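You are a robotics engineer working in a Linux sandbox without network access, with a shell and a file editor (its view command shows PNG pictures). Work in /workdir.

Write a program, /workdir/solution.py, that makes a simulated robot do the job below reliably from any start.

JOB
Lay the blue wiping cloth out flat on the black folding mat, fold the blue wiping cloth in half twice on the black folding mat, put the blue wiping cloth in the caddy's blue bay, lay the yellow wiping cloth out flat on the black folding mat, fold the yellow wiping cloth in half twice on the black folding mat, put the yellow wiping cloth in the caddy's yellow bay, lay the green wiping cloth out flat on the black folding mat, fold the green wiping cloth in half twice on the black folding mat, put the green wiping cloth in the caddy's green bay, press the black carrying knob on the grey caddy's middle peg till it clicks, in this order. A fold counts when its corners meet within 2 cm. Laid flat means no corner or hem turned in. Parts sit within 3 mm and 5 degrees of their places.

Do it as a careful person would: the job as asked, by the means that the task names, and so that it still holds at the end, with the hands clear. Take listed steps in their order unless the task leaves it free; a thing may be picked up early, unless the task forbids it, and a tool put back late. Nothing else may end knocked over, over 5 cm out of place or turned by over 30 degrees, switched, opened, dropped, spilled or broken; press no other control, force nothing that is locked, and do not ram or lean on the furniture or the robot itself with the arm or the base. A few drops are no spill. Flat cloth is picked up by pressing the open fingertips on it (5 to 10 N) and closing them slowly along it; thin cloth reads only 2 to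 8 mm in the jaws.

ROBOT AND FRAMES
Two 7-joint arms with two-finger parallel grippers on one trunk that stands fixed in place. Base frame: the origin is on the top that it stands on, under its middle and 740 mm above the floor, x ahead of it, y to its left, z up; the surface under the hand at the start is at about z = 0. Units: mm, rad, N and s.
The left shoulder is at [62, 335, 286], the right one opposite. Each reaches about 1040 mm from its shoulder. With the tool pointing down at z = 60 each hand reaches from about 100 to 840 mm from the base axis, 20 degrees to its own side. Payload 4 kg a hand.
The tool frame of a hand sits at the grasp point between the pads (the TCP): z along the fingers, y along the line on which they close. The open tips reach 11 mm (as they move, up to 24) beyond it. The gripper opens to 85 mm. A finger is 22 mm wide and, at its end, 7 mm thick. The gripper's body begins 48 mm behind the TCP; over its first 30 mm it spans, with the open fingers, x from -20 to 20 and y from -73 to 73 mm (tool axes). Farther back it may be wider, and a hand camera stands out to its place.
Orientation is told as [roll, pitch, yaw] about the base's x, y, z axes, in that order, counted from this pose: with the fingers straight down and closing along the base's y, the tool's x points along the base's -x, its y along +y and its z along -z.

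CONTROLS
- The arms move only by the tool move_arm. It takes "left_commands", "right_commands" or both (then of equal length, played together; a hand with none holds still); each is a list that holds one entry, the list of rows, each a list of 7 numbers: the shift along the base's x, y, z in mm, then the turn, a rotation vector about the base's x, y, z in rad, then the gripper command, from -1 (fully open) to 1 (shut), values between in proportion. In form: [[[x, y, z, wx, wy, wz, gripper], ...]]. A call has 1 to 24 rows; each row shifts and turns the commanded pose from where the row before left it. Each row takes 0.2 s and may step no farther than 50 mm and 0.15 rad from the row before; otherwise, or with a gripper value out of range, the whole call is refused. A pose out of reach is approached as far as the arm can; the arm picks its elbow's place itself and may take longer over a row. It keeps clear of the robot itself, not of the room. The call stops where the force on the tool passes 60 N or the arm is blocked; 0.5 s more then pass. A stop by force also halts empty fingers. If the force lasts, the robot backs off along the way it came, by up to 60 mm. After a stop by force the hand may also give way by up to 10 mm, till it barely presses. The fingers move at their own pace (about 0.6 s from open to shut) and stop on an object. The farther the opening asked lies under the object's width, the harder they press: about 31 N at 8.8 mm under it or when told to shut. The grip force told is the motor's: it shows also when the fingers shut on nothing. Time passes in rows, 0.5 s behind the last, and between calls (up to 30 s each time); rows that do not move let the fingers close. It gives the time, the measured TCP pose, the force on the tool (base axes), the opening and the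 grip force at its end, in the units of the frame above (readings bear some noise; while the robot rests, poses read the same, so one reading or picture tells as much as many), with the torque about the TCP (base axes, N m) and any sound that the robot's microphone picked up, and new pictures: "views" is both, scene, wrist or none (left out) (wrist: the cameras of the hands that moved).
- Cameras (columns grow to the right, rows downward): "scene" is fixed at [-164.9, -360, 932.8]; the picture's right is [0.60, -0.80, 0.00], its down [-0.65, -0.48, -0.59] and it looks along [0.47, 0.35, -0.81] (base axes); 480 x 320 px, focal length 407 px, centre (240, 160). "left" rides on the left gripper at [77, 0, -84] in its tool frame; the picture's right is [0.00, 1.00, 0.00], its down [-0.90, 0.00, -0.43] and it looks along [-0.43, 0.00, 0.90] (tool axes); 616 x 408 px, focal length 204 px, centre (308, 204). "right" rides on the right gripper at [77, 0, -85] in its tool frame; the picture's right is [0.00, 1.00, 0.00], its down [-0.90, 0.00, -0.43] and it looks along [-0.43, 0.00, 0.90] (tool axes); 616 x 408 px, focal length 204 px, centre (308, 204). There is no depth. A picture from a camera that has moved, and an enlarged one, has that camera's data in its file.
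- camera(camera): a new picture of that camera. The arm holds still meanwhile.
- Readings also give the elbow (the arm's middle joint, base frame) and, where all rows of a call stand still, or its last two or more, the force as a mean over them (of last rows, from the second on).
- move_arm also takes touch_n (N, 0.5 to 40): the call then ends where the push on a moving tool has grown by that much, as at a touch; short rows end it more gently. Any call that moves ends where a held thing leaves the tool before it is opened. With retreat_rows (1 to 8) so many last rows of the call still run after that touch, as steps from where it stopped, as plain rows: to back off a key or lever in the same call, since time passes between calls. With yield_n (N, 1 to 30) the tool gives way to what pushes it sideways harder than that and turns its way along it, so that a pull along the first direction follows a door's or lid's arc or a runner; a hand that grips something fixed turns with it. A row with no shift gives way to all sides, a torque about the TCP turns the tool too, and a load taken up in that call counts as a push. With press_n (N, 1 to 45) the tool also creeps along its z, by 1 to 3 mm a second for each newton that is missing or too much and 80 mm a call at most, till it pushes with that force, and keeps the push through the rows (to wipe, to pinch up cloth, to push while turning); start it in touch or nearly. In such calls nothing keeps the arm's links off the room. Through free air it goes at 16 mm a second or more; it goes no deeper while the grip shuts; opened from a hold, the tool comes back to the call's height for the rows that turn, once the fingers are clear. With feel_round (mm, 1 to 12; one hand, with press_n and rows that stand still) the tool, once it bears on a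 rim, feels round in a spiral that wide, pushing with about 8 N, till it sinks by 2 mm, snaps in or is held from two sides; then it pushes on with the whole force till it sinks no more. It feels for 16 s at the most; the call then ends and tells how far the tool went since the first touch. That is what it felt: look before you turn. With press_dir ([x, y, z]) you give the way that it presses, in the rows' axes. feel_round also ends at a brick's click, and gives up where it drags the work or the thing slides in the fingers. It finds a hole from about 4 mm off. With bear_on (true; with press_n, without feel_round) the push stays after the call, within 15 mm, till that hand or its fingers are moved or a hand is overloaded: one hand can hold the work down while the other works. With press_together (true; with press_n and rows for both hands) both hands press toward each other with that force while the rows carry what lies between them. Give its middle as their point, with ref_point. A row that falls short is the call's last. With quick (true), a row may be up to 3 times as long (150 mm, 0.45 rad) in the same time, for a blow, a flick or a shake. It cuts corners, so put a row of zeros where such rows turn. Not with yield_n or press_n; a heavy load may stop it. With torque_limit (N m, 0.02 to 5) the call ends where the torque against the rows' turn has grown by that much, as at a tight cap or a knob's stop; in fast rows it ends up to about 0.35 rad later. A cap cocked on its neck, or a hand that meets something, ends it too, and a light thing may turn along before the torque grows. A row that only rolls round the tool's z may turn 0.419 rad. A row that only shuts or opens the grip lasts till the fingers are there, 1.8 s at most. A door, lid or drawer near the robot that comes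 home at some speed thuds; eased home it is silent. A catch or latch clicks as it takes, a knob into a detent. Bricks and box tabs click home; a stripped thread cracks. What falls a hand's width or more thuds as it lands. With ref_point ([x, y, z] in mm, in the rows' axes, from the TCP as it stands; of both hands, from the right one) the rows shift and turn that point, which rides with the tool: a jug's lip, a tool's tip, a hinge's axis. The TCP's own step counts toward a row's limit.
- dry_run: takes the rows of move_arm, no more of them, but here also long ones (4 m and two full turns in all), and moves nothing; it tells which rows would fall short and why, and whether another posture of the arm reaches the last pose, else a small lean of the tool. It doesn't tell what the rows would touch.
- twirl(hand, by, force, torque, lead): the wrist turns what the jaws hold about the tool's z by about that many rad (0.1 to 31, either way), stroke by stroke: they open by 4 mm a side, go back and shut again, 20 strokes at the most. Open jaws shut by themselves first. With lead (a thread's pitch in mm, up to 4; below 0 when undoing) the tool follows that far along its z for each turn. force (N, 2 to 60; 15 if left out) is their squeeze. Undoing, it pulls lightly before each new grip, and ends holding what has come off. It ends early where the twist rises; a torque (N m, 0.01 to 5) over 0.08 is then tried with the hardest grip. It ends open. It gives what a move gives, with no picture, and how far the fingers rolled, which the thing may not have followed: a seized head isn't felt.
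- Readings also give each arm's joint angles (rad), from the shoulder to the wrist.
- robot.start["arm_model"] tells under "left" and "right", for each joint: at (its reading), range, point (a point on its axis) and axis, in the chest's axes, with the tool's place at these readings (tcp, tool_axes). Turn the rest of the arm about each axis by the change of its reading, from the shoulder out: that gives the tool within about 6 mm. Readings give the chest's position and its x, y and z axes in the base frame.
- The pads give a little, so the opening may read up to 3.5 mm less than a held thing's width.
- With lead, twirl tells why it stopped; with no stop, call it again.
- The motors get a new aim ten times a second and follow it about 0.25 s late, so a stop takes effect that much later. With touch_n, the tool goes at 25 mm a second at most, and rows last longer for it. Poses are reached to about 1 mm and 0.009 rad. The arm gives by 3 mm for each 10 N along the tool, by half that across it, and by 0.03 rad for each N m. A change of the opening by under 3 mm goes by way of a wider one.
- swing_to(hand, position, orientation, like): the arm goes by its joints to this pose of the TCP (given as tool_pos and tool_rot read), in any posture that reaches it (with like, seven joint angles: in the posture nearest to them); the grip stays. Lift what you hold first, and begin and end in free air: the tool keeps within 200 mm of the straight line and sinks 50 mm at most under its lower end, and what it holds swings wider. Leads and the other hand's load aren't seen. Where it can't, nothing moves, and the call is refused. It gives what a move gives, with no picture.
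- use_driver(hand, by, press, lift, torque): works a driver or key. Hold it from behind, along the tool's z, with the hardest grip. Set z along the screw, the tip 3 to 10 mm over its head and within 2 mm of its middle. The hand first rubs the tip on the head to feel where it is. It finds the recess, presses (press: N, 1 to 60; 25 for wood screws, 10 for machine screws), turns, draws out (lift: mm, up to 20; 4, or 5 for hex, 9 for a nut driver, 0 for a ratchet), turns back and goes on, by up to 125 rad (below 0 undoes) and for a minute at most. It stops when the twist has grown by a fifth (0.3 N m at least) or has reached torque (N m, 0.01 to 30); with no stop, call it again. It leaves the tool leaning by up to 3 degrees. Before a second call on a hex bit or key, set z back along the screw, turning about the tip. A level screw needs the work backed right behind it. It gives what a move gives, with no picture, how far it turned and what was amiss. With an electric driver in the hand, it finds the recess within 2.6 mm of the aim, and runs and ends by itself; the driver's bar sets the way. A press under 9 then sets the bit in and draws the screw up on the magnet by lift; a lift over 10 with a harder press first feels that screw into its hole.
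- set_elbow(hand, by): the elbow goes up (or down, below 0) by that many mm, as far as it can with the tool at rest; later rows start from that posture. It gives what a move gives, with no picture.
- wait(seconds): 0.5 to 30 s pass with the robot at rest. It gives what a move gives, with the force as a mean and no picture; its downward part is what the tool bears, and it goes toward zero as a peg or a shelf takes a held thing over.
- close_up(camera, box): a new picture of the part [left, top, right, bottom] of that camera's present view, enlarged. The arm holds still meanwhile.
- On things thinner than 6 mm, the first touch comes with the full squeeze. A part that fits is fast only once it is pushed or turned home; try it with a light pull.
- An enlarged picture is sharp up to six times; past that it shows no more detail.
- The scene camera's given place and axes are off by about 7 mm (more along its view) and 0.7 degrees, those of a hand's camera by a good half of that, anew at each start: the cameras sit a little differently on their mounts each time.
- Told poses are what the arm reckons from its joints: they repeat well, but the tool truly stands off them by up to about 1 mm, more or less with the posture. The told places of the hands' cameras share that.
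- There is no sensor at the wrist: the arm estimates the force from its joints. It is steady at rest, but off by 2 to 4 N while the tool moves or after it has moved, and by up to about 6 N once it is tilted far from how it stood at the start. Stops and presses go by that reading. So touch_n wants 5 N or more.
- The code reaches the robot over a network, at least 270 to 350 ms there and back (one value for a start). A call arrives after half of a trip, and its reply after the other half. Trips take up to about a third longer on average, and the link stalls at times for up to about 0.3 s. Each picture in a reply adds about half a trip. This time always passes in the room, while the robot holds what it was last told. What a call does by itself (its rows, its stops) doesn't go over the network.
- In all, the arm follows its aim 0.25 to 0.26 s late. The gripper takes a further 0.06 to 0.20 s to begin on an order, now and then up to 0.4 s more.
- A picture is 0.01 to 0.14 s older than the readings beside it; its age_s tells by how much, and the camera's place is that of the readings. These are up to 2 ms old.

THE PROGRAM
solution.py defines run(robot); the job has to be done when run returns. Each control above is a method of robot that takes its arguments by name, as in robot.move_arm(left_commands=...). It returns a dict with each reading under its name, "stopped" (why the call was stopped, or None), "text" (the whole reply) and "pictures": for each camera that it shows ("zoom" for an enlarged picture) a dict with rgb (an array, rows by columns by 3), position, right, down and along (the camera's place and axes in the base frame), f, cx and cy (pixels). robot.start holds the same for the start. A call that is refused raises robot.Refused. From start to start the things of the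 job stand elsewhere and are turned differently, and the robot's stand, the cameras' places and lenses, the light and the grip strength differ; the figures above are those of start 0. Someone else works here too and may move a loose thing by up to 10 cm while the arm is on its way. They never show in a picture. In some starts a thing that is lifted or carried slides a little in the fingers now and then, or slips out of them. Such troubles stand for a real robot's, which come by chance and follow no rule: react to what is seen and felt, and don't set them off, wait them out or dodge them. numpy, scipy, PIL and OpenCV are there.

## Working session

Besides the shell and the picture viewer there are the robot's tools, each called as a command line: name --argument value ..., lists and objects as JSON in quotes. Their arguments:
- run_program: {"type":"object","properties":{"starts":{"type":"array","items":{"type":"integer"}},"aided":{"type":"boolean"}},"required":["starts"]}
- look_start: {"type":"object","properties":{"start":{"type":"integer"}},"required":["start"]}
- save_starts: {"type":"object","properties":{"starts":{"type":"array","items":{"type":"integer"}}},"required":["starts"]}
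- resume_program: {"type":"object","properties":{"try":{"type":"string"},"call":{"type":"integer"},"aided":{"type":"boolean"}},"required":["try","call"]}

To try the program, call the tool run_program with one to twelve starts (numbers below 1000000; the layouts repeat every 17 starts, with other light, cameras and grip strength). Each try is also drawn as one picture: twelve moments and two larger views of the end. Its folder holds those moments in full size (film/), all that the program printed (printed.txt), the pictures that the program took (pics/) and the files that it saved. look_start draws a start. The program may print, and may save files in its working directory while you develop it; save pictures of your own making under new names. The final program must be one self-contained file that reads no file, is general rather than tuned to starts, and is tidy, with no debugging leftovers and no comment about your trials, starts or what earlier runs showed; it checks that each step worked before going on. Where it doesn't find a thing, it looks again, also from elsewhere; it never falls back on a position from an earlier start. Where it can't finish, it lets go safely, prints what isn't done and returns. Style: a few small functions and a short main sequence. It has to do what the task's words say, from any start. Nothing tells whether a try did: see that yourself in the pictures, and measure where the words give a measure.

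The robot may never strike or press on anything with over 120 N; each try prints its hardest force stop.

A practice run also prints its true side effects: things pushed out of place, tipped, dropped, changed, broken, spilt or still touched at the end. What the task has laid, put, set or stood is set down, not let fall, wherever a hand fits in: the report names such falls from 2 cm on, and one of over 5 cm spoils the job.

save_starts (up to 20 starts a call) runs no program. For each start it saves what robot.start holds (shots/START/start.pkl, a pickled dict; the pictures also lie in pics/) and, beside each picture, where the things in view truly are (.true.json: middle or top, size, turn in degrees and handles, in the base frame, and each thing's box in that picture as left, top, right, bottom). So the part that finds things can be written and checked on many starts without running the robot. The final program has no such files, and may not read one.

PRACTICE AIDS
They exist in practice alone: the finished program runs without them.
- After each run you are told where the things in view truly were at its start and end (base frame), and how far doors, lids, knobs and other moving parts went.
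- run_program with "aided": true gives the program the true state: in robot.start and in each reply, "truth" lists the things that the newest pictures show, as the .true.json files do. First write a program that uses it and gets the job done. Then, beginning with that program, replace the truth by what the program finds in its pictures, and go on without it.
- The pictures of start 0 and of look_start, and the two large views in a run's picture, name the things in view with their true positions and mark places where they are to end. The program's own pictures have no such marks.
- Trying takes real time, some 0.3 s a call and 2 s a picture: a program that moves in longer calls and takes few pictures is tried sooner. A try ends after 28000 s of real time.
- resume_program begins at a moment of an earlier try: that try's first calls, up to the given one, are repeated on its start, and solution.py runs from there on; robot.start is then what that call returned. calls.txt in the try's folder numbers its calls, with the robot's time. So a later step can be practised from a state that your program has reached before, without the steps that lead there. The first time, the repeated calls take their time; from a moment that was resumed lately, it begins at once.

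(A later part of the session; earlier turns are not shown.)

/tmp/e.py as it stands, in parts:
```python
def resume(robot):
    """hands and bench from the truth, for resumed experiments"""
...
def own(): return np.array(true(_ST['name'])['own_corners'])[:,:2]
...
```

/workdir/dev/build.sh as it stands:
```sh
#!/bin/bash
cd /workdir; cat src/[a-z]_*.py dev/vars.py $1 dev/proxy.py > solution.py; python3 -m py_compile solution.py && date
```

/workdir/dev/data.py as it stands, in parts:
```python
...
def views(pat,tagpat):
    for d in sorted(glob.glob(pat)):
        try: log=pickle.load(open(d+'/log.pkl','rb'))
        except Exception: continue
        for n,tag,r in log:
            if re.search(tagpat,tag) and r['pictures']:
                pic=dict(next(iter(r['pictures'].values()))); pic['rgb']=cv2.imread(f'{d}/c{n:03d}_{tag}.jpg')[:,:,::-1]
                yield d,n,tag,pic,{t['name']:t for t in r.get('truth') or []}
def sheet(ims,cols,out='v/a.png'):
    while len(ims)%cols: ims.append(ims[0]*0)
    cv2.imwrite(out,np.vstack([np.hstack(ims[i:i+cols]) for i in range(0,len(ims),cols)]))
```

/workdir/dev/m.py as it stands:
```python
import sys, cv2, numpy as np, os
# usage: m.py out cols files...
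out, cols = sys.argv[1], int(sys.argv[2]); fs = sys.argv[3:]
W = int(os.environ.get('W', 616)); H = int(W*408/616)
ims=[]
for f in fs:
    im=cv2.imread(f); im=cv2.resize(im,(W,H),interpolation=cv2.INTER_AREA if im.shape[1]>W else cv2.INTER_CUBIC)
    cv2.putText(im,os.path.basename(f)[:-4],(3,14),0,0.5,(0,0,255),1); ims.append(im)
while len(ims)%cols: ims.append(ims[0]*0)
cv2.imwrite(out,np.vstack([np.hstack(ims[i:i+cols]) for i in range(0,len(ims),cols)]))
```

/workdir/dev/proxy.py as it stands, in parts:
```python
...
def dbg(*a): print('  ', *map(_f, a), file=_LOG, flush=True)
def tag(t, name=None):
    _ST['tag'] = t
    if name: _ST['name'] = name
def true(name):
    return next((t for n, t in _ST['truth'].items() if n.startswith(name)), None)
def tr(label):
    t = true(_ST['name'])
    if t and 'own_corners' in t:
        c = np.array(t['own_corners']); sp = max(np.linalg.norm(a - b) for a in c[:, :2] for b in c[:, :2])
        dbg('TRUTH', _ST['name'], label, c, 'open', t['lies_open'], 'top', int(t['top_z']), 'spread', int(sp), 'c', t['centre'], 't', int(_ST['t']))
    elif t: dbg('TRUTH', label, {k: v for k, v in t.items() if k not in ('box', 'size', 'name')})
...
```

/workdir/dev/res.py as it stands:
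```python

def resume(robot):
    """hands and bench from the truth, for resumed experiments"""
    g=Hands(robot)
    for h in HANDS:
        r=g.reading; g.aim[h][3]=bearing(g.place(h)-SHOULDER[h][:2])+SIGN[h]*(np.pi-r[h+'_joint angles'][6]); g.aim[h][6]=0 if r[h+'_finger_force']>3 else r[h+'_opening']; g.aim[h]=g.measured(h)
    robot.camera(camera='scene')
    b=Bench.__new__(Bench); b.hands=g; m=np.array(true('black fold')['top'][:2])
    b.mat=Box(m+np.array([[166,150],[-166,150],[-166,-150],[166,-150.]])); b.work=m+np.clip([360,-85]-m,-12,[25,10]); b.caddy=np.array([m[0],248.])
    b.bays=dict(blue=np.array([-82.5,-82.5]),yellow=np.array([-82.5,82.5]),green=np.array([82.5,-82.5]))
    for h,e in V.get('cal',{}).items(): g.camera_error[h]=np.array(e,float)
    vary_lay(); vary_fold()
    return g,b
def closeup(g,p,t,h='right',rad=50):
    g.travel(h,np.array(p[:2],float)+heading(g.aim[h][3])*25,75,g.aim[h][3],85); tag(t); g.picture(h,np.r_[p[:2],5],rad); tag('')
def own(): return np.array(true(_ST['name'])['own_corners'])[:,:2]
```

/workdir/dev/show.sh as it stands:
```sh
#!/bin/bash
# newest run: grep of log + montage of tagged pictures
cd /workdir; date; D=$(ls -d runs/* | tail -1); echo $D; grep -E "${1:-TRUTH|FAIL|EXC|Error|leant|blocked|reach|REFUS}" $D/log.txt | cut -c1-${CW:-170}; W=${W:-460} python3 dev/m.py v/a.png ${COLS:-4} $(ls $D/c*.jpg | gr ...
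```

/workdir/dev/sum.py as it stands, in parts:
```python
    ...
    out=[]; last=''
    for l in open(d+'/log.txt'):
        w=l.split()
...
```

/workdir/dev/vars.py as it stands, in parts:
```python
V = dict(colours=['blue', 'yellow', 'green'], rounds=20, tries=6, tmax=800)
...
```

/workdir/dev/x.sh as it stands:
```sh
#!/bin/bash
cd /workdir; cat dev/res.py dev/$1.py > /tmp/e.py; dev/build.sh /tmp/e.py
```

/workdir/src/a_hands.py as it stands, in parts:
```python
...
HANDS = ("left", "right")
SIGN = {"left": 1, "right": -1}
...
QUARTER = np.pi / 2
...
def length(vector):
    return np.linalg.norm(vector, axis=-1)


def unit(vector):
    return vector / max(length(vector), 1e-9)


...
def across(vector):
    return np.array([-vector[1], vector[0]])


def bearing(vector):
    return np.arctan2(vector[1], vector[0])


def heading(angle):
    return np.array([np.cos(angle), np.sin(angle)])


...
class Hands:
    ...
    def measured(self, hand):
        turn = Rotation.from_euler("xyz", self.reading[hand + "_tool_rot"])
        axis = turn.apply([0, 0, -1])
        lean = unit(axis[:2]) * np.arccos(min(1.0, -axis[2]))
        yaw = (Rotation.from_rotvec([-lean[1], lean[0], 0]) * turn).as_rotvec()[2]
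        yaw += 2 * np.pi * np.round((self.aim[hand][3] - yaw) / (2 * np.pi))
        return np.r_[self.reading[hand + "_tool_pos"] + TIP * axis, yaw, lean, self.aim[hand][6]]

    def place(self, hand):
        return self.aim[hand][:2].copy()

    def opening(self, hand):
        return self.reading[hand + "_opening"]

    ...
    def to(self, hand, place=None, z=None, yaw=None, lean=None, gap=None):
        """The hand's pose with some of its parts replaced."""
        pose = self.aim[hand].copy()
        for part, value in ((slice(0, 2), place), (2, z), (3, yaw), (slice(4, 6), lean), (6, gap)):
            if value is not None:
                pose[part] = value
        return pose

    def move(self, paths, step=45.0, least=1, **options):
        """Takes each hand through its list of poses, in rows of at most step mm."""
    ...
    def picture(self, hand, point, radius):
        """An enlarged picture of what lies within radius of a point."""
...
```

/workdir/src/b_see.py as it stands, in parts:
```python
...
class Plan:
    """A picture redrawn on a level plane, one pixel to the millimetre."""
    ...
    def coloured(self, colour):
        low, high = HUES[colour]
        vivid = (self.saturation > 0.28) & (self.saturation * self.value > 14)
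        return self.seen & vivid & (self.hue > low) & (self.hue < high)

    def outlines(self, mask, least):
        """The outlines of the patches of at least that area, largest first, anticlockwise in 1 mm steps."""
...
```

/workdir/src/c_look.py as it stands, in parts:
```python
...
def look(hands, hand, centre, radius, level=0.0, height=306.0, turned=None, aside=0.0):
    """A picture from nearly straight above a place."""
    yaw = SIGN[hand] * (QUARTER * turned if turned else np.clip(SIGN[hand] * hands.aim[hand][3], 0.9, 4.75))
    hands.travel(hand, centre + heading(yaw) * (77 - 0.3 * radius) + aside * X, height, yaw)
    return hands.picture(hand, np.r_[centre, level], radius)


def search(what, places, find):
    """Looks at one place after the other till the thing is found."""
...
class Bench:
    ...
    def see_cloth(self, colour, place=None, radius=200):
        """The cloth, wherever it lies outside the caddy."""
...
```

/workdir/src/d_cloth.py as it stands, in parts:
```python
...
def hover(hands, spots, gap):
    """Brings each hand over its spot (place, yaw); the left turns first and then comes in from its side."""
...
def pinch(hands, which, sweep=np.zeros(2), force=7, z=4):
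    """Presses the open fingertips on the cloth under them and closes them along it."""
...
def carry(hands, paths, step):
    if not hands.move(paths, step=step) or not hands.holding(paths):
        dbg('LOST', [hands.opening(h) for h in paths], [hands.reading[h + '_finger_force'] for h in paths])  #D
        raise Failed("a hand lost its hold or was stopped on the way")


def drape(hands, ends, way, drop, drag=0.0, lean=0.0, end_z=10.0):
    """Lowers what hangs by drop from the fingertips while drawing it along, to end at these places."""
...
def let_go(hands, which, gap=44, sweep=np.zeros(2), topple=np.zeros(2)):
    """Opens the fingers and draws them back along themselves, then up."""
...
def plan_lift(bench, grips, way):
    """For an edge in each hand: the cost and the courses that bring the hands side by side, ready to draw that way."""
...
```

resume_program --try "034_start7" --call 78 --aided true

```text
start 7: the program ran to its end; ended at 274 s after 22 calls; force stops 0; side effects: none; picture: runs/036_start7/film.png
truly, at the start (base frame, mm): blue wiping cloth middle [342.0, -68.0, 16.0], its own corners [[394.0, 14.0, 3.0], [400.0, -107.0, 4.0], [337.0, -195.0, 3.0], [310.0, -10.0, 3.0]], 41% lying open; black folding mat top [360.0, -95.0, 2.0], turned -90.0 degrees; caddy's blue bay top [278.0, 166.0, 4.0], turned -90.0 degrees; yellow wiping cloth middle [242.0, -366.0, 15.0], its own corners [[189.0, -378.0, 14.0], [237.0, -451.0, 1.0], [284.0, -270.0, 1.0], [160.0, -277.0, 1.0]], 39% lying open; caddy's yellow bay top [278.0, 331.0, 4.0], turned -90.0 degrees; green wiping cloth middle [507.0, -389.0, 16.0], its own corners [[386.0, -335.0, 3.0], [544.0, -330.0, 1.0], [587.0, -367.0, 1.0], [547.0, -503.0, 7.0]], 39%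 lying open; caddy's green bay top [443.0, 166.0, 4.0], turned -90.0 degrees; black carrying knob middle [475.0, 313.0, 29.0], turned -21.0 degrees; glove box middle [670.0, 140.0, 30.0], turned -93.0 degrees; swab box middle [670.0, -70.0, 23.0], turned -91.0 degrees; grey caddy middle [360.0, 248.0, 27.0], turned -90.0 degrees; hand paste tin middle [670.0, -260.0, 30.0], turned -90.0 degrees
truly, at the end (base frame, mm): blue wiping cloth middle [363.0, -91.0, 6.0], its own corners [[308.0, -144.0, 3.0], [314.0, -151.0, 3.0], [306.0, -154.0, 4.0], [304.0, -149.0, 4.0]], 27% lying open; black folding mat top [360.0, -95.0, 2.0], turned -90.0 degrees; caddy's blue bay top [278.0, 166.0, 4.0], turned -90.0 degrees; yellow wiping cloth middle [242.0, -366.0, 15.0], its own corners [[189.0, -378.0, 14.0], [237.0, -451.0, 1.0], [284.0, -270.0, 1.0], [160.0, -277.0, 1.0]], 39% lying open; caddy's yellow bay top [278.0, 331.0, 4.0], turned -90.0 degrees; green wiping cloth middle [507.0, -389.0, 16.0], its own corners [[386.0, -335.0, 3.0], [544.0, -330.0, 1.0], [587.0, -367.0, 1.0], [547.0, -503.0, 7.0]], 39% lying open; caddy's green bay top [443.0, 166.0, 4.0], turned -90.0 degrees; black carrying knob middle [475.0, 313.0, 29.0], turned -21.0 degrees; grey caddy middle [360.0, 248.0, 27.0], turned -90.0 degrees; glove box middle [670.0, 140.0, 30.0], turned -93.0 degrees; swab box middle [670.0, -70.0, 23.0], turned -91.0 degrees
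```

```bash
cd /workdir; dev/show.sh 'RES|C0|EXC|Error|TRUTH|PINCH|TEXT'
```

```text
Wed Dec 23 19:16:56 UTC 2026
runs/036_start7
   C0 [[489,-136],[486,-147],[241,-151],[242,-148]]
   RES 364.50 -145.50 -27.00
   PINCHED [2.9,3.5] [19,21]
   TRUTH blue pinched [[473,-139,3],[469,-147,7],[262,-152,3],[259,-147,3]] open 0.44 top 22 spread 214 c [365,-90,5] t 252
   TRUTH blue up [[375,-141,15],[378,-150,20],[355,-151,18],[351,-145,15]] open 0.08 top 139 spread 27 c [362,-90,73] t 256
   TRUTH blue down [[308,-144,3],[315,-151,3],[307,-155,4],[304,-149,4]] open 0.24 top 27 spread 11 c [363,-91,6] t 262
   TRUTH blue free [[308,-144,3],[314,-151,3],[306,-154,4],[304,-149,4]] open 0.27 top 25 spread 10 c [363,-91,6] t 267
```

View /workdir/v/a.png

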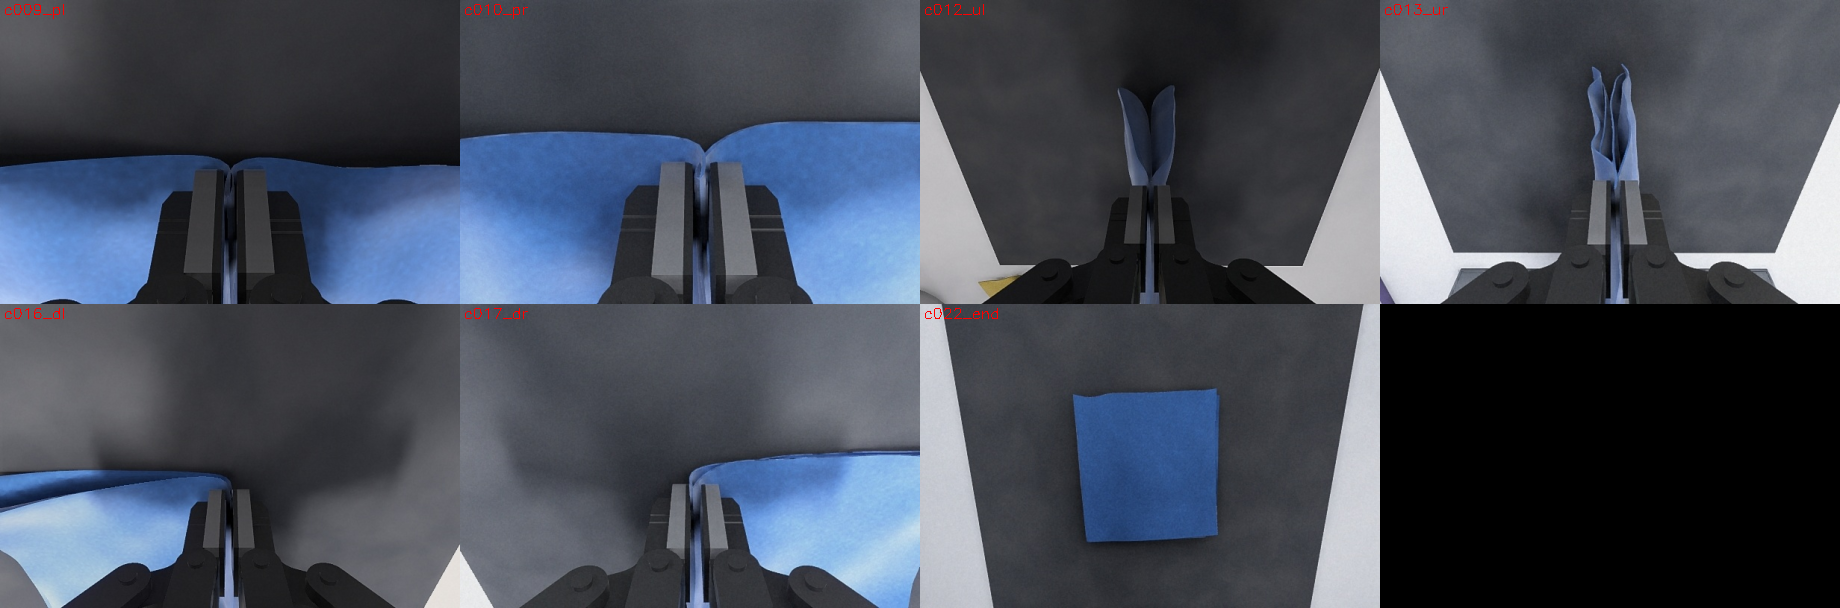

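```bash
cd /workdir
cat > dev/e37.py <<'E'
def snap(g,t,which=HANDS,rad=45):
    for h in which:
        tag(t+h[0]); g.picture(h,g.measured(h)[:3]-[0,0,5],rad); tag('')
def run(robot):
    g,b=resume(robot); c=own(); h='left'
    hover(g,{h:(np.array([410.,-90]),QUARTER)},30)
    g.move({h:[g.to(h,z=10)]},step=20); snap(g,'o',[h],70)
    g.move({h:[g.to(h,gap=0)]},least=3); dbg('RES',g.opening(h),g.reading[h+'_finger_force']); snap(g,'p',[h],70)
    carry(g,{h:[g.to(h,g.place(h)-25*X,70),g.to(h,g.place(h)-70*X,160)]},20); tr('up'); snap(g,'u',[h],70)
    bay=np.array([278,166.])
    carry(g,{h:[g.to(h,bay-105*X)]},30)
    carry(g,{h:[g.to(h,bay+x*X,z) for x,z in ((-100,125),(-55,95),(-5,60),(30,32),(48,12))]},15); tr('down'); snap(g,'d',[h],80)
    let_go(g,[h],20,topple=25*X); tr('free')
    tag('end'); look(g,h,bay,110,height=220)
E
dev/x.sh e37; tail -2 runs/036_start7/calls.txt
```

```text
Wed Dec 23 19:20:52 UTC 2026
99 272.9 s move_arm
100 273.4 s close_up
```

resume_program --try "036_start7" --call 100 --aided true

```text
start 7: the program ran to its end; ended at 310 s after 16 calls; force stops 0; side effects: none; picture: runs/037_start7/film.png
truly, at the start (base frame, mm): blue wiping cloth middle [342.0, -68.0, 16.0], its own corners [[394.0, 14.0, 3.0], [400.0, -107.0, 4.0], [337.0, -195.0, 3.0], [310.0, -10.0, 3.0]], 41% lying open; black folding mat top [360.0, -95.0, 2.0], turned -90.0 degrees; caddy's blue bay top [278.0, 166.0, 4.0], turned -90.0 degrees; yellow wiping cloth middle [242.0, -366.0, 15.0], its own corners [[189.0, -378.0, 14.0], [237.0, -451.0, 1.0], [284.0, -270.0, 1.0], [160.0, -277.0, 1.0]], 39% lying open; caddy's yellow bay top [278.0, 331.0, 4.0], turned -90.0 degrees; green wiping cloth middle [507.0, -389.0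, 16.0], its own corners [[386.0, -335.0, 3.0], [544.0, -330.0, 1.0], [587.0, -367.0, 1.0], [547.0, -503.0, 7.0]], 39% lying open; caddy's green bay top [443.0, 166.0, 4.0], turned -90.0 degrees; black carrying knob middle [475.0, 313.0, 29.0], turned -21.0 degrees; glove box middle [670.0, 140.0, 30.0], turned -93.0 degrees; swab box middle [670.0, -70.0, 23.0], turned -91.0 degrees; grey caddy middle [360.0, 248.0, 27.0], turned -90.0 degrees; hand paste tin middle [670.0, -260.0, 30.0], turned -90.0 degrees
truly, at the end (base frame, mm): blue wiping cloth middle [273.0, 166.0, 7.0], its own corners [[213.0, 114.0, 5.0], [215.0, 111.0, 5.0], [214.0, 106.0, 7.0], [213.0, 110.0, 6.0]], 26% lying open; black folding mat top [360.0, -95.0, 2.0], turned -90.0 degrees; caddy's blue bay top [278.0, 165.0, 4.0], turned -90.0 degrees; yellow wiping cloth middle [242.0, -366.0, 15.0], its own corners [[189.0, -378.0, 14.0], [237.0, -451.0, 1.0], [284.0, -270.0, 1.0], [160.0, -277.0, 1.0]], 39% lying open; caddy's yellow bay top [278.0, 330.0, 4.0], turned -90.0 degrees; green wiping cloth middle [507.0, -389.0, 16.0], its own corners [[386.0, -335.0, 3.0], [544.0, -330.0, 1.0], [587.0, -367.0, 1.0], [547.0, -503.0, 7.0]], 39% lying open; caddy's green bay top [443.0, 166.0, 4.0], turned -90.0 degrees; black carrying knob middle [475.0, 313.0, 29.0], turned -21.0 degrees; grey caddy middle [360.0, 248.0, 27.0], turned -90.0 degrees; hairnet box middle [670.0, -460.0, 35.0], turned -87.0 degrees; hand paste tin middle [670.0, -260.0, 30.0], turned -90.0 degrees
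```

```bash
cd /workdir; COLS=5 W=380 dev/show.sh 'RES|C0|EXC|Error|TRUTH|PINCH|TEXT'
```

```text
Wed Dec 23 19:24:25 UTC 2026
runs/037_start7
   RES 2.90 24.70
   TRUTH blue up [[350,-140,40],[351,-145,44],[336,-149,47],[331,-141,40]] open 0.07 top 167 spread 20 c [340,-88,100] t 296
   TRUTH blue down [[213,114,5],[215,111,5],[215,106,7],[213,110,6]] open 0.24 top 24 spread 8 c [273,166,7] t 304
   TRUTH blue free [[213,114,5],[215,111,5],[214,106,7],[213,110,6]] open 0.26 top 23 spread 8 c [273,166,7] t 307
```

View /workdir/v/a.png

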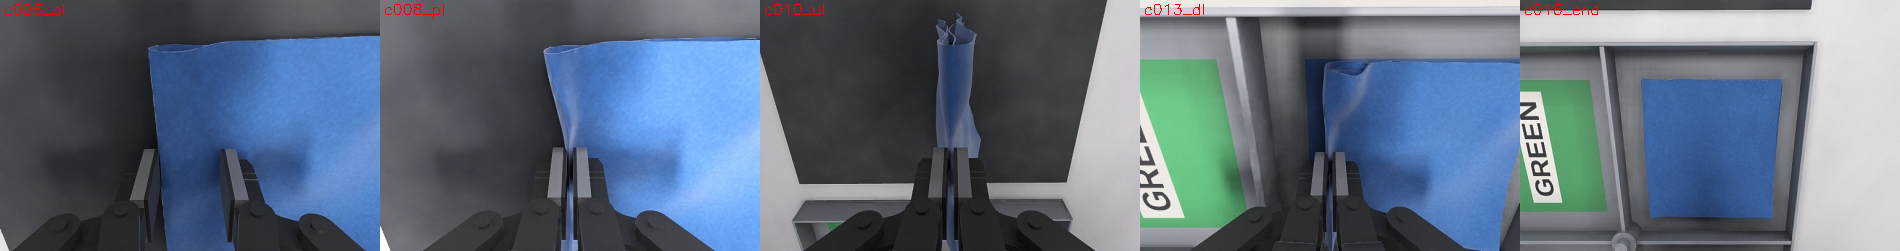

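```bash
cd /workdir
cat dev/t3.py dev/data.py | head -60
```

```text
"""draw cloth analysis for logged views: t3.py 'runs/024*' tagregex [cols] [size]"""
import sys; sys.path.insert(0,'dev')
from data import *
def dbg(*a): pass
exec(open('src/a_hands.py').read()+open('src/b_see.py').read())
def foot(pic):
    ray=np.array(pic['along'])+np.array(pic['right'])*(308-pic['cx'])/pic['f']+np.array(pic['down'])*(204-pic['cy'])/pic['f']
    return (np.array(pic['position'])-ray*pic['position'][2]/ray[2])[:2]
def draw(d,n,tag,pic,T,size=300,half=190):
    col=next((c for c in HUES if c in tag),'blue'); t=T.get(col+' wiping cloth')
    c=np.array(t['centre'][:2]) if t else foot(pic)
    p=Plan(pic,c,half); im=np.ascontiguousarray((255*np.clip(p.rgb/max(120,np.percentile(p.rgb,99)),0,1)**.8).astype(np.uint8)[:,:,::-1])
    R=p.outlines(p.coloured(col)&(p.points[...,1]<85),2000); P=lambda q:tuple(np.int32(q[:2]-p.origin).tolist()); txt=[]; s=''
    if R:
        cl=Cloth(p,R[0]); s=f'{cl.spread:.2f}'+('SQ' if cl.square() is not None else '')
        for k in cl.corners:
            cv2.circle(im,P(k.point),int(2+10*k.trust),(0,255,0) if k.sharp else (0,160,255),1)
    if t:
        for q in t['own_corners']: cv2.circle(im,P(np.array(q)),2,(0,0,255),-1)
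    im=cv2.resize(np.ascontiguousarray(im[::-1]),(size,size),interpolation=cv2.INTER_AREA)
    cv2.putText(im,f"{d.split('start')[1]}#{n} {tag[:7]} {s} {t['lies_open'] if t else ''}",(2,12),0,.42,(255,0,255),1)
    return im
if __name__=='__main__':
    sheet([draw(*v,size=int(sys.argv[4])) for v in views(sys.argv[1],sys.argv[2])][:60],int(sys.argv[3]))
import pickle,glob,cv2,numpy as np,re
def views(pat,tagpat):
    for d in sorted(glob.glob(pat)):
        try: log=pickle.load(open(d+'/log.pkl','rb'))
        except Exception: continue
        for n,tag,r in log:
            if re.search(tagpat,tag) and r['pictures']:
                pic=dict(next(iter(r['pictures'].values()))); pic['rgb']=cv2.imread(f'{d}/c{n:03d}_{tag}.jpg')[:,:,::-1]
                yield d,n,tag,pic,{t['name']:t for t in r.get('truth') or []}
def sheet(ims,cols,out='v/a.png'):
    while len(ims)%cols: ims.append(ims[0]*0)
    cv2.imwrite(out,np.vstack([np.hstack(ims[i:i+cols]) for i in range(0,len(ims),cols)]))
```

```bash
cd /workdir; cat > dev/t5.py <<'E'
"""corner crops over time: t5.py runs/034_start16 ... ; rows = own corners, columns = views"""
import sys; sys.path.insert(0,'dev')
from t3 import *
rows=[]; N=int(sys.argv[1]); S=90
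for D in sys.argv[2:]:
    txt=open(D+'/log.txt').read(); cols=[]
    for d,n,tag,pic,T in views(D,'_see'):
        col=tag.split('_')[0]; t=T.get(col+' wiping cloth')
        if not t or t['lies_open']<.78: continue
        seg=txt.split(f'\n#{n} ')[1]; m=re.search(r'ACT (\w+) ?(.*)',seg); act=m.group(1)[:2]+m.group(2) if m else ''
        pm=re.search(r'PAIR \S+ \S+ (\S+) (\S+)',seg[:m.start()]) if m else None
        c=np.array(t['own_corners'])[:,:2]; ims=[]
        for i,q in enumerate(c):
            ctr=q+18*unit(c.mean(0)-q); x,y=np.meshgrid(*(a+np.linspace(-40,40,S) for a in ctr))
            rays=np.dstack([x,y,x*0+4])-pic['position']; px=np.float32(pic['f']*(rays@np.c_[pic['right'],pic['down']])/(rays@pic['along'])[...,None]+(pic['cx']-.5,pic['cy']-.5))
            im=cv2.remap(np.float32(pic['rgb']),px,None,cv2.INTER_CUBIC); im=np.ascontiguousarray(np.uint8(255*np.clip(im/np.percentile(im,99.5),0,1)**1.5)[:,:,::-1])
            P=lambda p:tuple(np.int32((np.array(p)-ctr+40)*S/80).tolist())
            cv2.circle(im,P(q),1,(0,0,255),-1)
            if pm:
                for g in pm.groups(): cv2.circle(im,P(eval(g)),3,(0,255,255),1)
            im=np.ascontiguousarray(im[::-1]); ims.append(im)
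        cv2.putText(ims[0],f'{n}{act}',(1,10),0,.36,(255,255,255),1); cols.append(np.vstack(ims+[np.full((6,S,3),255,np.uint8)]))
    cols=(cols+[cols[0]*0]*N)[:N]; rows.append(np.hstack(cols))
cv2.imwrite('v/a.png',np.vstack(rows))
E
python3 dev/t5.py 21 runs/034_start16 runs/034_start3 runs/034_start7
```

```text
(no output)
```

View /workdir/v/a.png

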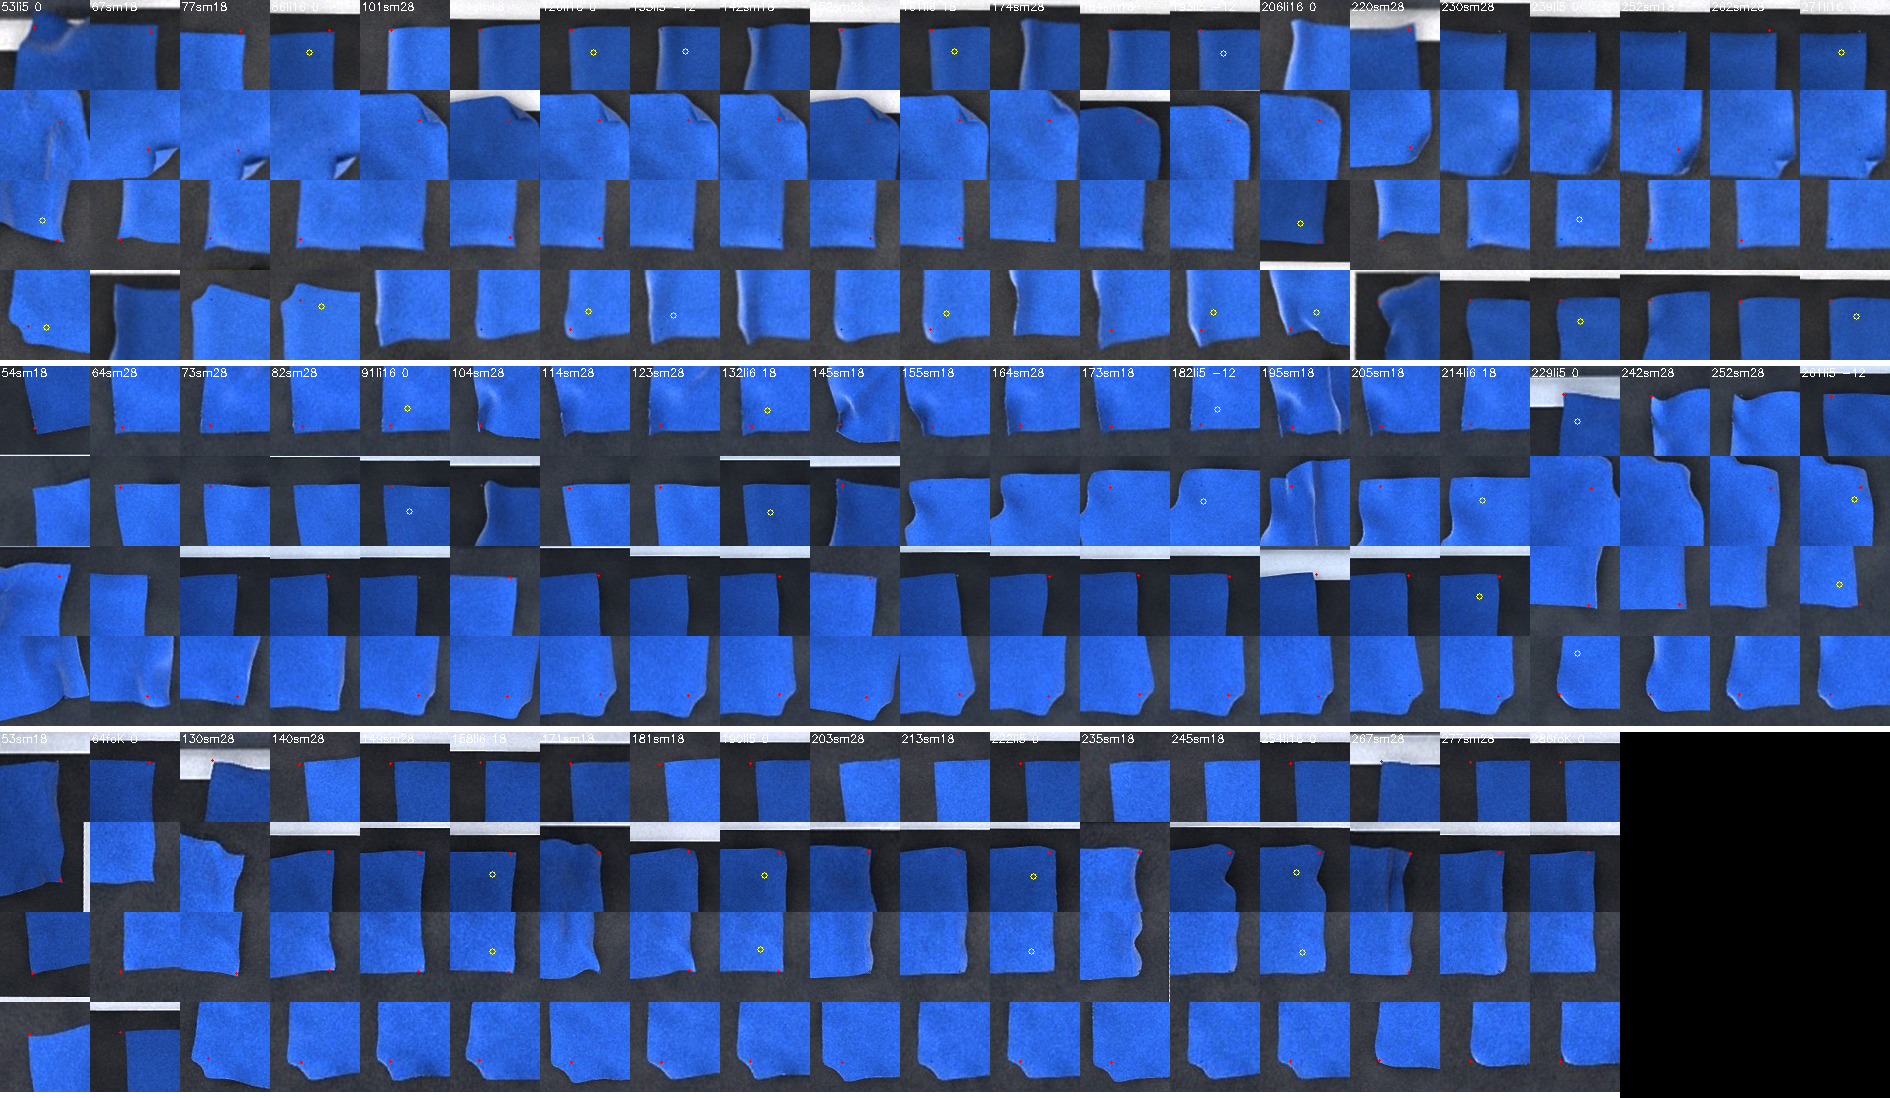

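```bash
cd /workdir
grep -A3 '^#77 ' runs/034_start16/log.txt | cut -c1-200; grep -E 'TRUTH blue (see|up)' runs/034_start7/log.txt | sed -n 12,32p | cut -c1-120
cat > dev/e38.py <<'E'
def depth(g,h,i,t):
    """how far the true corner lies inside the outline"""
    p=own()[i]; g.move({h:[g.to(h,z=40),g.to(h,p+heading(g.aim[h][3])*50,85)]}); tag(t); pic=g.picture(h,np.r_[p,4],55); tag('')
    pl=Plan(pic,p,50); R=pl.outlines(pl.coloured('blue'),300)
    d=cv2.pointPolygonTest(np.float32(R[0]),tuple(map(float,own()[i])),True); dbg('RES',t,d,true('blue')['own_corners'][i]); return d
def rub(g,h,pts,f,step=6,**k):
    g.move({h:[g.to(h,pts[0],30),g.to(h,pts[0],4)]},step=30,least=2)
    g.move({h:[g.to(h,p) for p in pts[:1]+pts]},step=step,least=3,press_n=f,**k)
def run(robot):
    V['cal']=CAL
    g,b=resume(robot); i=3; c=own(); dbg('C0',c)
    h='left' if c[i][1]>-95 else 'right'; o='right' if h=='left' else 'left'
    inn=unit(c.mean(0)-c[i]); hover(g,{h:(c[i],bearing(inn))},0)
    depth(g,h,i,'0')
    for name in 'abcdef':
        p=own()[i]
        if name=='a': rub(g,h,[p+11*inn],22)
        if name=='b': rub(g,h,[p+11*inn,p+26*inn],12)
        if name=='c': rub(g,h,[p-12*inn,p-30*inn],12)
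        if name=='d': rub(g,h,[p-26*inn,p+5*inn],5)
        if name=='e': rub(g,h,[p-12*inn,p-35*inn],25)
        if name=='f': rub(g,h,[p,p+12*across(inn),p-12*across(inn),p],12)
        if depth(g,h,i,name)<3: break
E
grep CALIB runs/034_start16/log.txt
```

```text
#77 [315] t=223.2 close blue_see 
   TRUTH blue see [[476,-8,4],[454,-217,18],[242,-218,9],[261,4,3]] open 0.89 top 18 spread 314 c [361,-114,4] t 223
   SQUARE 2 [206,218,243,245] [322,321] [45,32,15,6] 0.91 0.26
   ACT smooth 18
   TRUTH blue up [[381,-46,292],[442,-10,176],[422,-231,227],[429,-136,163]] open 0.17 top 321 spread 221 c [421,-80,252
   TRUTH blue see [[213,-34,20],[364,-10,7],[304,-224,5],[362,-133,8]] open 0.43 top 38 spread 222 c [287,-75,12] t 338
   TRUTH blue up [[305,60,85],[299,28,297],[299,-207,295],[309,-164,56]] open 0.11 top 298 spread 267 c [294,-71,188] t 
   TRUTH blue see [[267,70,1],[496,20,6],[470,-207,5],[249,-153,3]] open 0.94 top 13 spread 343 c [367,-69,4] t 379
   TRUTH blue see [[237,13,3],[475,41,4],[485,-197,3],[259,-206,3]] open 0.92 top 12 spread 328 c [360,-91,4] t 404
   TRUTH blue see [[234,38,3],[477,33,4],[481,-208,3],[254,-192,3]] open 0.96 top 14 spread 348 c [357,-85,4] t 419
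   TRUTH blue see [[236,46,3],[481,39,5],[462,-203,3],[237,-180,3]] open 0.96 top 11 spread 336 c [351,-78,4] t 435
   TRUTH blue up [[276,20,73],[298,29,281],[298,-205,281],[263,-173,103]] open 0.20 top 293 spread 234 c [281,-86,200] t
   TRUTH blue see [[247,36,3],[479,29,3],[486,-194,6],[270,-191,3]] open 0.91 top 15 spread 331 c [369,-82,5] t 470
   TRUTH blue see [[242,26,3],[481,46,3],[486,-187,7],[267,-196,3]] open 0.91 top 12 spread 323 c [367,-81,4] t 496
   TRUTH blue see [[235,37,3],[479,35,3],[480,-207,3],[256,-192,3]] open 0.97 top 12 spread 345 c [360,-83,4] t 511
   TRUTH blue up [[286,23,52],[298,34,292],[299,-208,282],[309,-199,79]] open 0.11 top 296 spread 242 c [291,-88,182] t 
   TRUTH blue see [[227,22,3],[465,33,9],[474,-202,3],[259,-204,3]] open 0.95 top 15 spread 333 c [358,-89,4] t 550
   TRUTH blue see [[240,21,3],[479,35,6],[477,-201,3],[258,-202,3]] open 0.93 top 12 spread 324 c [363,-89,4] t 575
   TRUTH blue see [[235,36,3],[477,34,6],[483,-206,3],[255,-194,3]] open 0.96 top 12 spread 346 c [360,-85,4] t 590
   TRUTH blue see [[253,23,3],[493,24,11],[498,-204,3],[283,-204,3]] open 0.93 top 17 spread 333 c [382,-92,5] t 621
   TRUTH blue see [[242,22,3],[481,33,5],[479,-199,3],[260,-202,3]] open 0.92 top 13 spread 324 c [364,-89,4] t 648
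   TRUTH blue see [[235,37,3],[478,33,4],[485,-204,3],[256,-193,3]] open 0.97 top 14 spread 347 c [361,-84,4] t 663
   TRUTH blue up [[294,53,81],[299,34,296],[297,-205,280],[302,-176,75]] open 0.11 top 296 spread 258 c [293,-77,191] t 
   TRUTH blue see [[262,56,3],[493,33,6],[485,-203,3],[248,-187,3]] open 0.95 top 17 spread 341 c [374,-76,4] t 700
   TRUTH blue see [[238,34,3],[481,40,3],[478,-204,3],[241,-208,3]] open 0.96 top 11 spread 345 c [360,-85,4] t 725
   CALIB right [361.7, -95.8, 1.5, -0.9, 9.3]
   CALIB left [360.2, 247.9, -3.5, -1.2, 1.0]
```

```bash
cd /workdir; python3 - <<'E'
s=open('dev/e38.py').read()
s=s.replace("V['cal']=CAL","V['cal']=dict(right=[1.5,-.9,9.3],left=[-3.5,-1.2,1])")
s=s.replace("    depth(g,h,i,'0')\n","""    depth(g,h,i,'0')
    for da in (-0.9,0,0.9):
        y=g.aim[h][3]; g.move({h:[g.to(h,c[i]-heading(y+da)*45,25,y+da)]}); tag('side'); g.picture(h,np.r_[c[i],6],28); tag(''); g.move({h:[g.to(h,z=60,yaw=y)]})
""")
open('dev/e38.py','w').write(s)
E
dev/x.sh e38
```

```text
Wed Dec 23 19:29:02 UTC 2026
```

resume_program --try "034_start16" --call 77 --aided true

```text
start 16: the program ran to its end; ended at 297 s after 39 calls; force stops 0; side effects: none; picture: runs/038_start16/film.png
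truly, at the start (base frame, mm): blue wiping cloth middle [382.0, -69.0, 17.0], its own corners [[461.0, -6.0, 3.0], [442.0, -111.0, 3.0], [359.0, -199.0, 3.0], [341.0, -18.0, 3.0]], 43% lying open; black folding mat top [360.0, -95.0, 2.0], turned -90.0 degrees; caddy's blue bay top [278.0, 165.0, 4.0], turned -90.0 degrees; yellow wiping cloth middle [256.0, -346.0, 16.0], its own corners [[209.0, -352.0, 18.0], [220.0, -447.0, 1.0], [360.0, -290.0, 1.0], [189.0, -246.0, 3.0]], 41% lying open; caddy's yellow bay top [278.0, 330.0, 4.0], turned -90.0 degrees; green wiping cloth middle [494.0, -443.0, 16.0], its own corners [[365.0, -417.0, 2.0], [513.0, -388.0, 1.0], [582.0, -390.0, 1.0], [530.0, -519.0, 1.0]], 38% lying open; caddy's green bay top [443.0, 165.0, 4.0], turned -90.0 degrees; black carrying knob middle [377.0, 332.0, 29.0], turned 37.0 degrees; grey caddy middle [360.0, 248.0, 27.0], turned -90.0 degrees; hairnet box middle [670.0, -460.0, 35.0], turned -87.0 degrees; glove box middle [670.0, 140.0, 30.0], turned -93.0 degrees; hand paste tin middle [670.0, -260.0, 30.0], turned -90.0 degrees; swab box middle [670.0, -70.0, 23.0], turned -91.0 degrees
truly, at the end (base frame, mm): blue wiping cloth middle [346.0, -96.0, 4.0], its own corners [[465.0, 8.0, 4.0], [438.0, -198.0, 17.0], [227.0, -201.0, 9.0], [244.0, 20.0, 3.0]], 91% lying open; black folding mat top [360.0, -95.0, 2.0], turned -90.0 degrees; caddy's blue bay top [278.0, 165.0, 4.0], turned -90.0 degrees; yellow wiping cloth middle [256.0, -346.0, 16.0], its own corners [[209.0, -352.0, 18.0], [220.0, -447.0, 1.0], [360.0, -290.0, 1.0], [189.0, -246.0, 3.0]], 41% lying open; caddy's yellow bay top [278.0, 330.0, 4.0], turned -90.0 degrees; green wiping cloth middle [494.0, -443.0,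 16.0], its own corners [[365.0, -417.0, 2.0], [513.0, -388.0, 1.0], [582.0, -390.0, 1.0], [530.0, -519.0, 1.0]], 38% lying open; caddy's green bay top [443.0, 165.0, 4.0], turned -90.0 degrees; black carrying knob middle [377.0, 332.0, 29.0], turned 37.0 degrees; grey caddy middle [360.0, 248.0, 27.0], turned -90.0 degrees; hairnet box middle [670.0, -460.0, 35.0], turned -87.0 degrees; hand paste tin middle [670.0, -260.0, 30.0], turned -90.0 degrees; swab box middle [670.0, -70.0, 23.0], turned -91.0 degrees; glove box middle [670.0, 140.0, 30.0], turned -93.0 degrees
```

```bash
cd /workdir; COLS=5 W=380 dev/show.sh 'RES|C0|EXC|Error|TRUTH|PINCH|TEXT'
```

```text
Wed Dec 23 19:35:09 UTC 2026
runs/038_start16
   C0 [[476,-8],[454,-217],[242,-218],[261,4]]
   RES 0 6.41 [261,4,3]
   RES a 6.39 [260,4,3]
   RES b 5.66 [263,4,3]
   RES c 6.38 [253,12,3]
   RES d 5.61 [258,13,3]
   RES e 6.37 [245,23,3]
   RES f 6.41 [244,20,3]
```

View /workdir/v/a.png

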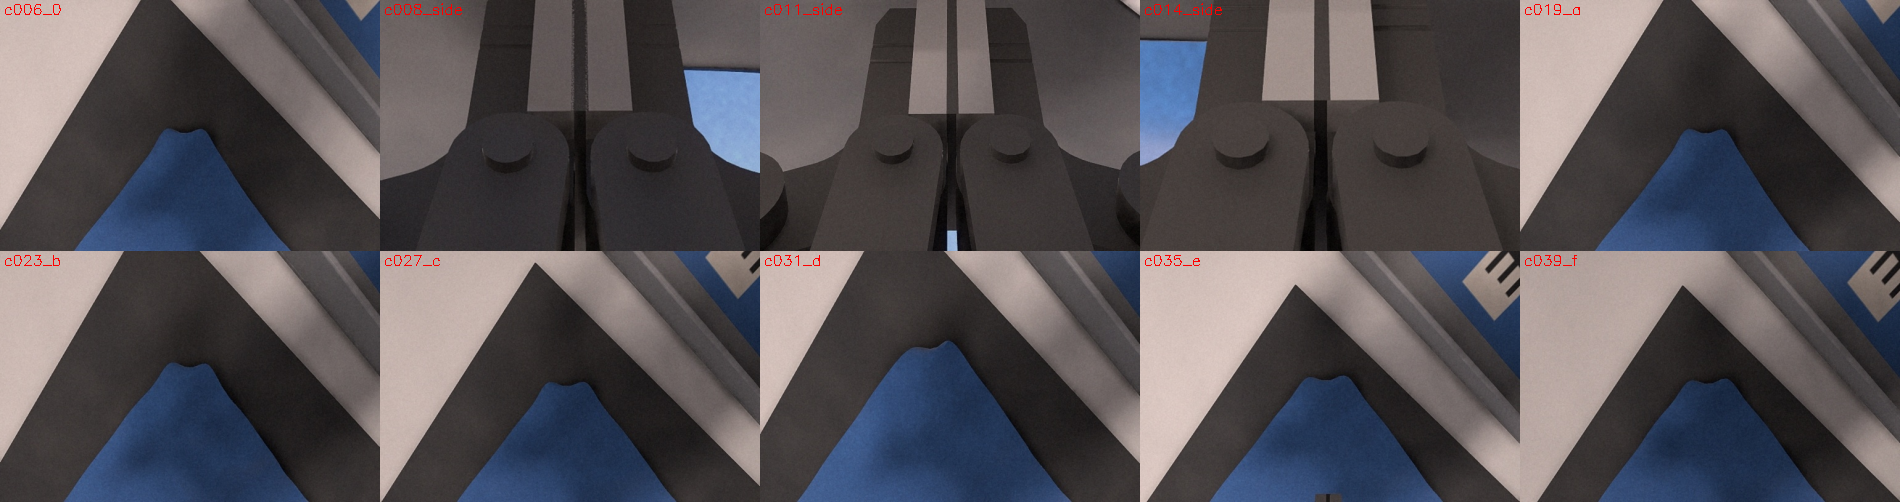

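```bash
cd /workdir; cat > dev/t6.py <<'E'
import sys; sys.path.insert(0,'dev')
from t3 import *
ims=[]
for pat,tp,i in eval(sys.argv[1]):
  for d,n,tag,pic,T in views(pat,'.'):
    if n not in tp: continue
    c=np.array(T['blue wiping cloth']['own_corners'])[:,:2]; q=c[i]; S=400
    ctr=q+15*unit(c.mean(0)-q); x,y=np.meshgrid(*(a+np.linspace(-50,50,S) for a in ctr))
    rays=np.dstack([x,y,x*0+4])-pic['position']; px=np.float32(pic['f']*(rays@np.c_[pic['right'],pic['down']])/(rays@pic['along'])[...,None]+(pic['cx']-.5,pic['cy']-.5))
    im=cv2.remap(np.float32(pic['rgb']),px,None,cv2.INTER_CUBIC); im=np.ascontiguousarray(np.uint8(255*np.clip(im/np.percentile(im,90),0,1)**1.5)[:,:,::-1])
    for k in range(0,S,40): im[k,::4]=200; im[::4,k]=200
    cv2.circle(im,tuple(np.int32((q-ctr+50)*4).tolist()),3,(0,0,255),-1); ims.append(im[::-1])
sheet(ims,min(4,len(ims)))
E
python3 dev/t6.py "[('runs/038*',(6,39),3),('runs/034_start16',(77,101),1),('runs/034_start7',(158,286),3),('runs/034_start3',(164,),1),('runs/034_start3',(123,),3)]"
```

```text
(no output)
```

View /workdir/v/a.png

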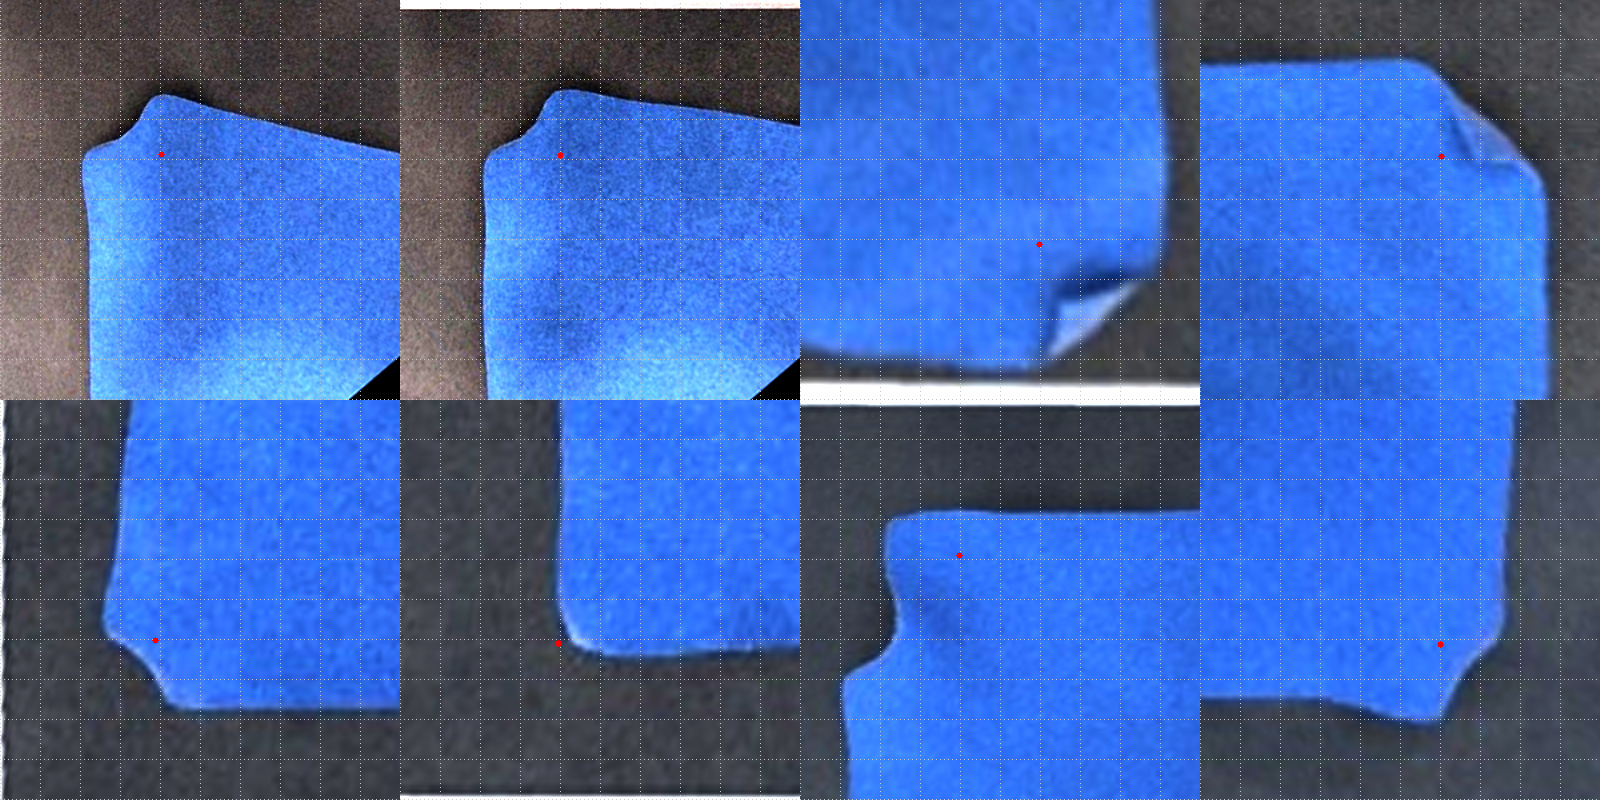

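```bash
cd /workdir; cat > dev/e39.py <<'E'
def hold(g,b,i,j,a,bb,way):
    """pinch hem i-j at a from i and bb from j"""
    c=own(); u=unit(c[j]-c[i]); n=across(u)*np.sign(across(u)@(c.mean(0)-c[i])); e=-across(n)
    gs=[(c[i]+a*u+18*n,e),(c[j]-bb*u+18*n,e)]
    L=plan_lift(b,dict(zip(HANDS,gs)),way) or plan_lift(b,dict(zip(HANDS,gs[::-1])),way); courses=L[2]
    hover(g,{h:(k[0,:2],k[0,2]) for h,k in courses.items()},44); pinch(g,HANDS)
    carry(g,{h:[g.to(h,p[:2],z,p[2]) for p,z in zip(k,(110,200,250,275,285))] for h,k in courses.items()},35)
    return length(gs[0][0]-gs[1][0])
def shake(g,rows):
    g.reading=g.robot.move_arm(**{h+'_commands':[[list(map(float,r))+[0,0,0,1] for r in rows]] for h in HANDS},quick=True); tr('shaken')
def scene(g,t):
    tag(t); g.robot.close_up(camera='scene',box=[170,40,330,200]); tag('')
def run(robot):
    V['cal']=dict(right=[1.5,-.9,9.3],left=[-3.5,-1.2,1])
    g,b=resume(robot); way=X
    span=hold(g,b,0,1,21,35,way); tr('up'); scene(g,'up')
    shake(g,[(80,0,0),(-80,0,0)]*5+[(0,0,0)]*4); scene(g,'s1')
    shake(g,[(0,0,140),(0,0,0),(60,0,-130),(-60,0,-10),(0,0,0),(0,0,0)]*3+[(0,0,0)]*3); scene(g,'s2')
    end=b.work+100*way
    drape(g,{h:end+SIGN[h]*span/2*Y for h in HANDS},way,204,40,end_z=16); let_go(g,HANDS)
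    tag('end'); b.see_cloth('blue'); tr('end')
E
dev/x.sh e39
```

```text
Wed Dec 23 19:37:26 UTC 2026
```

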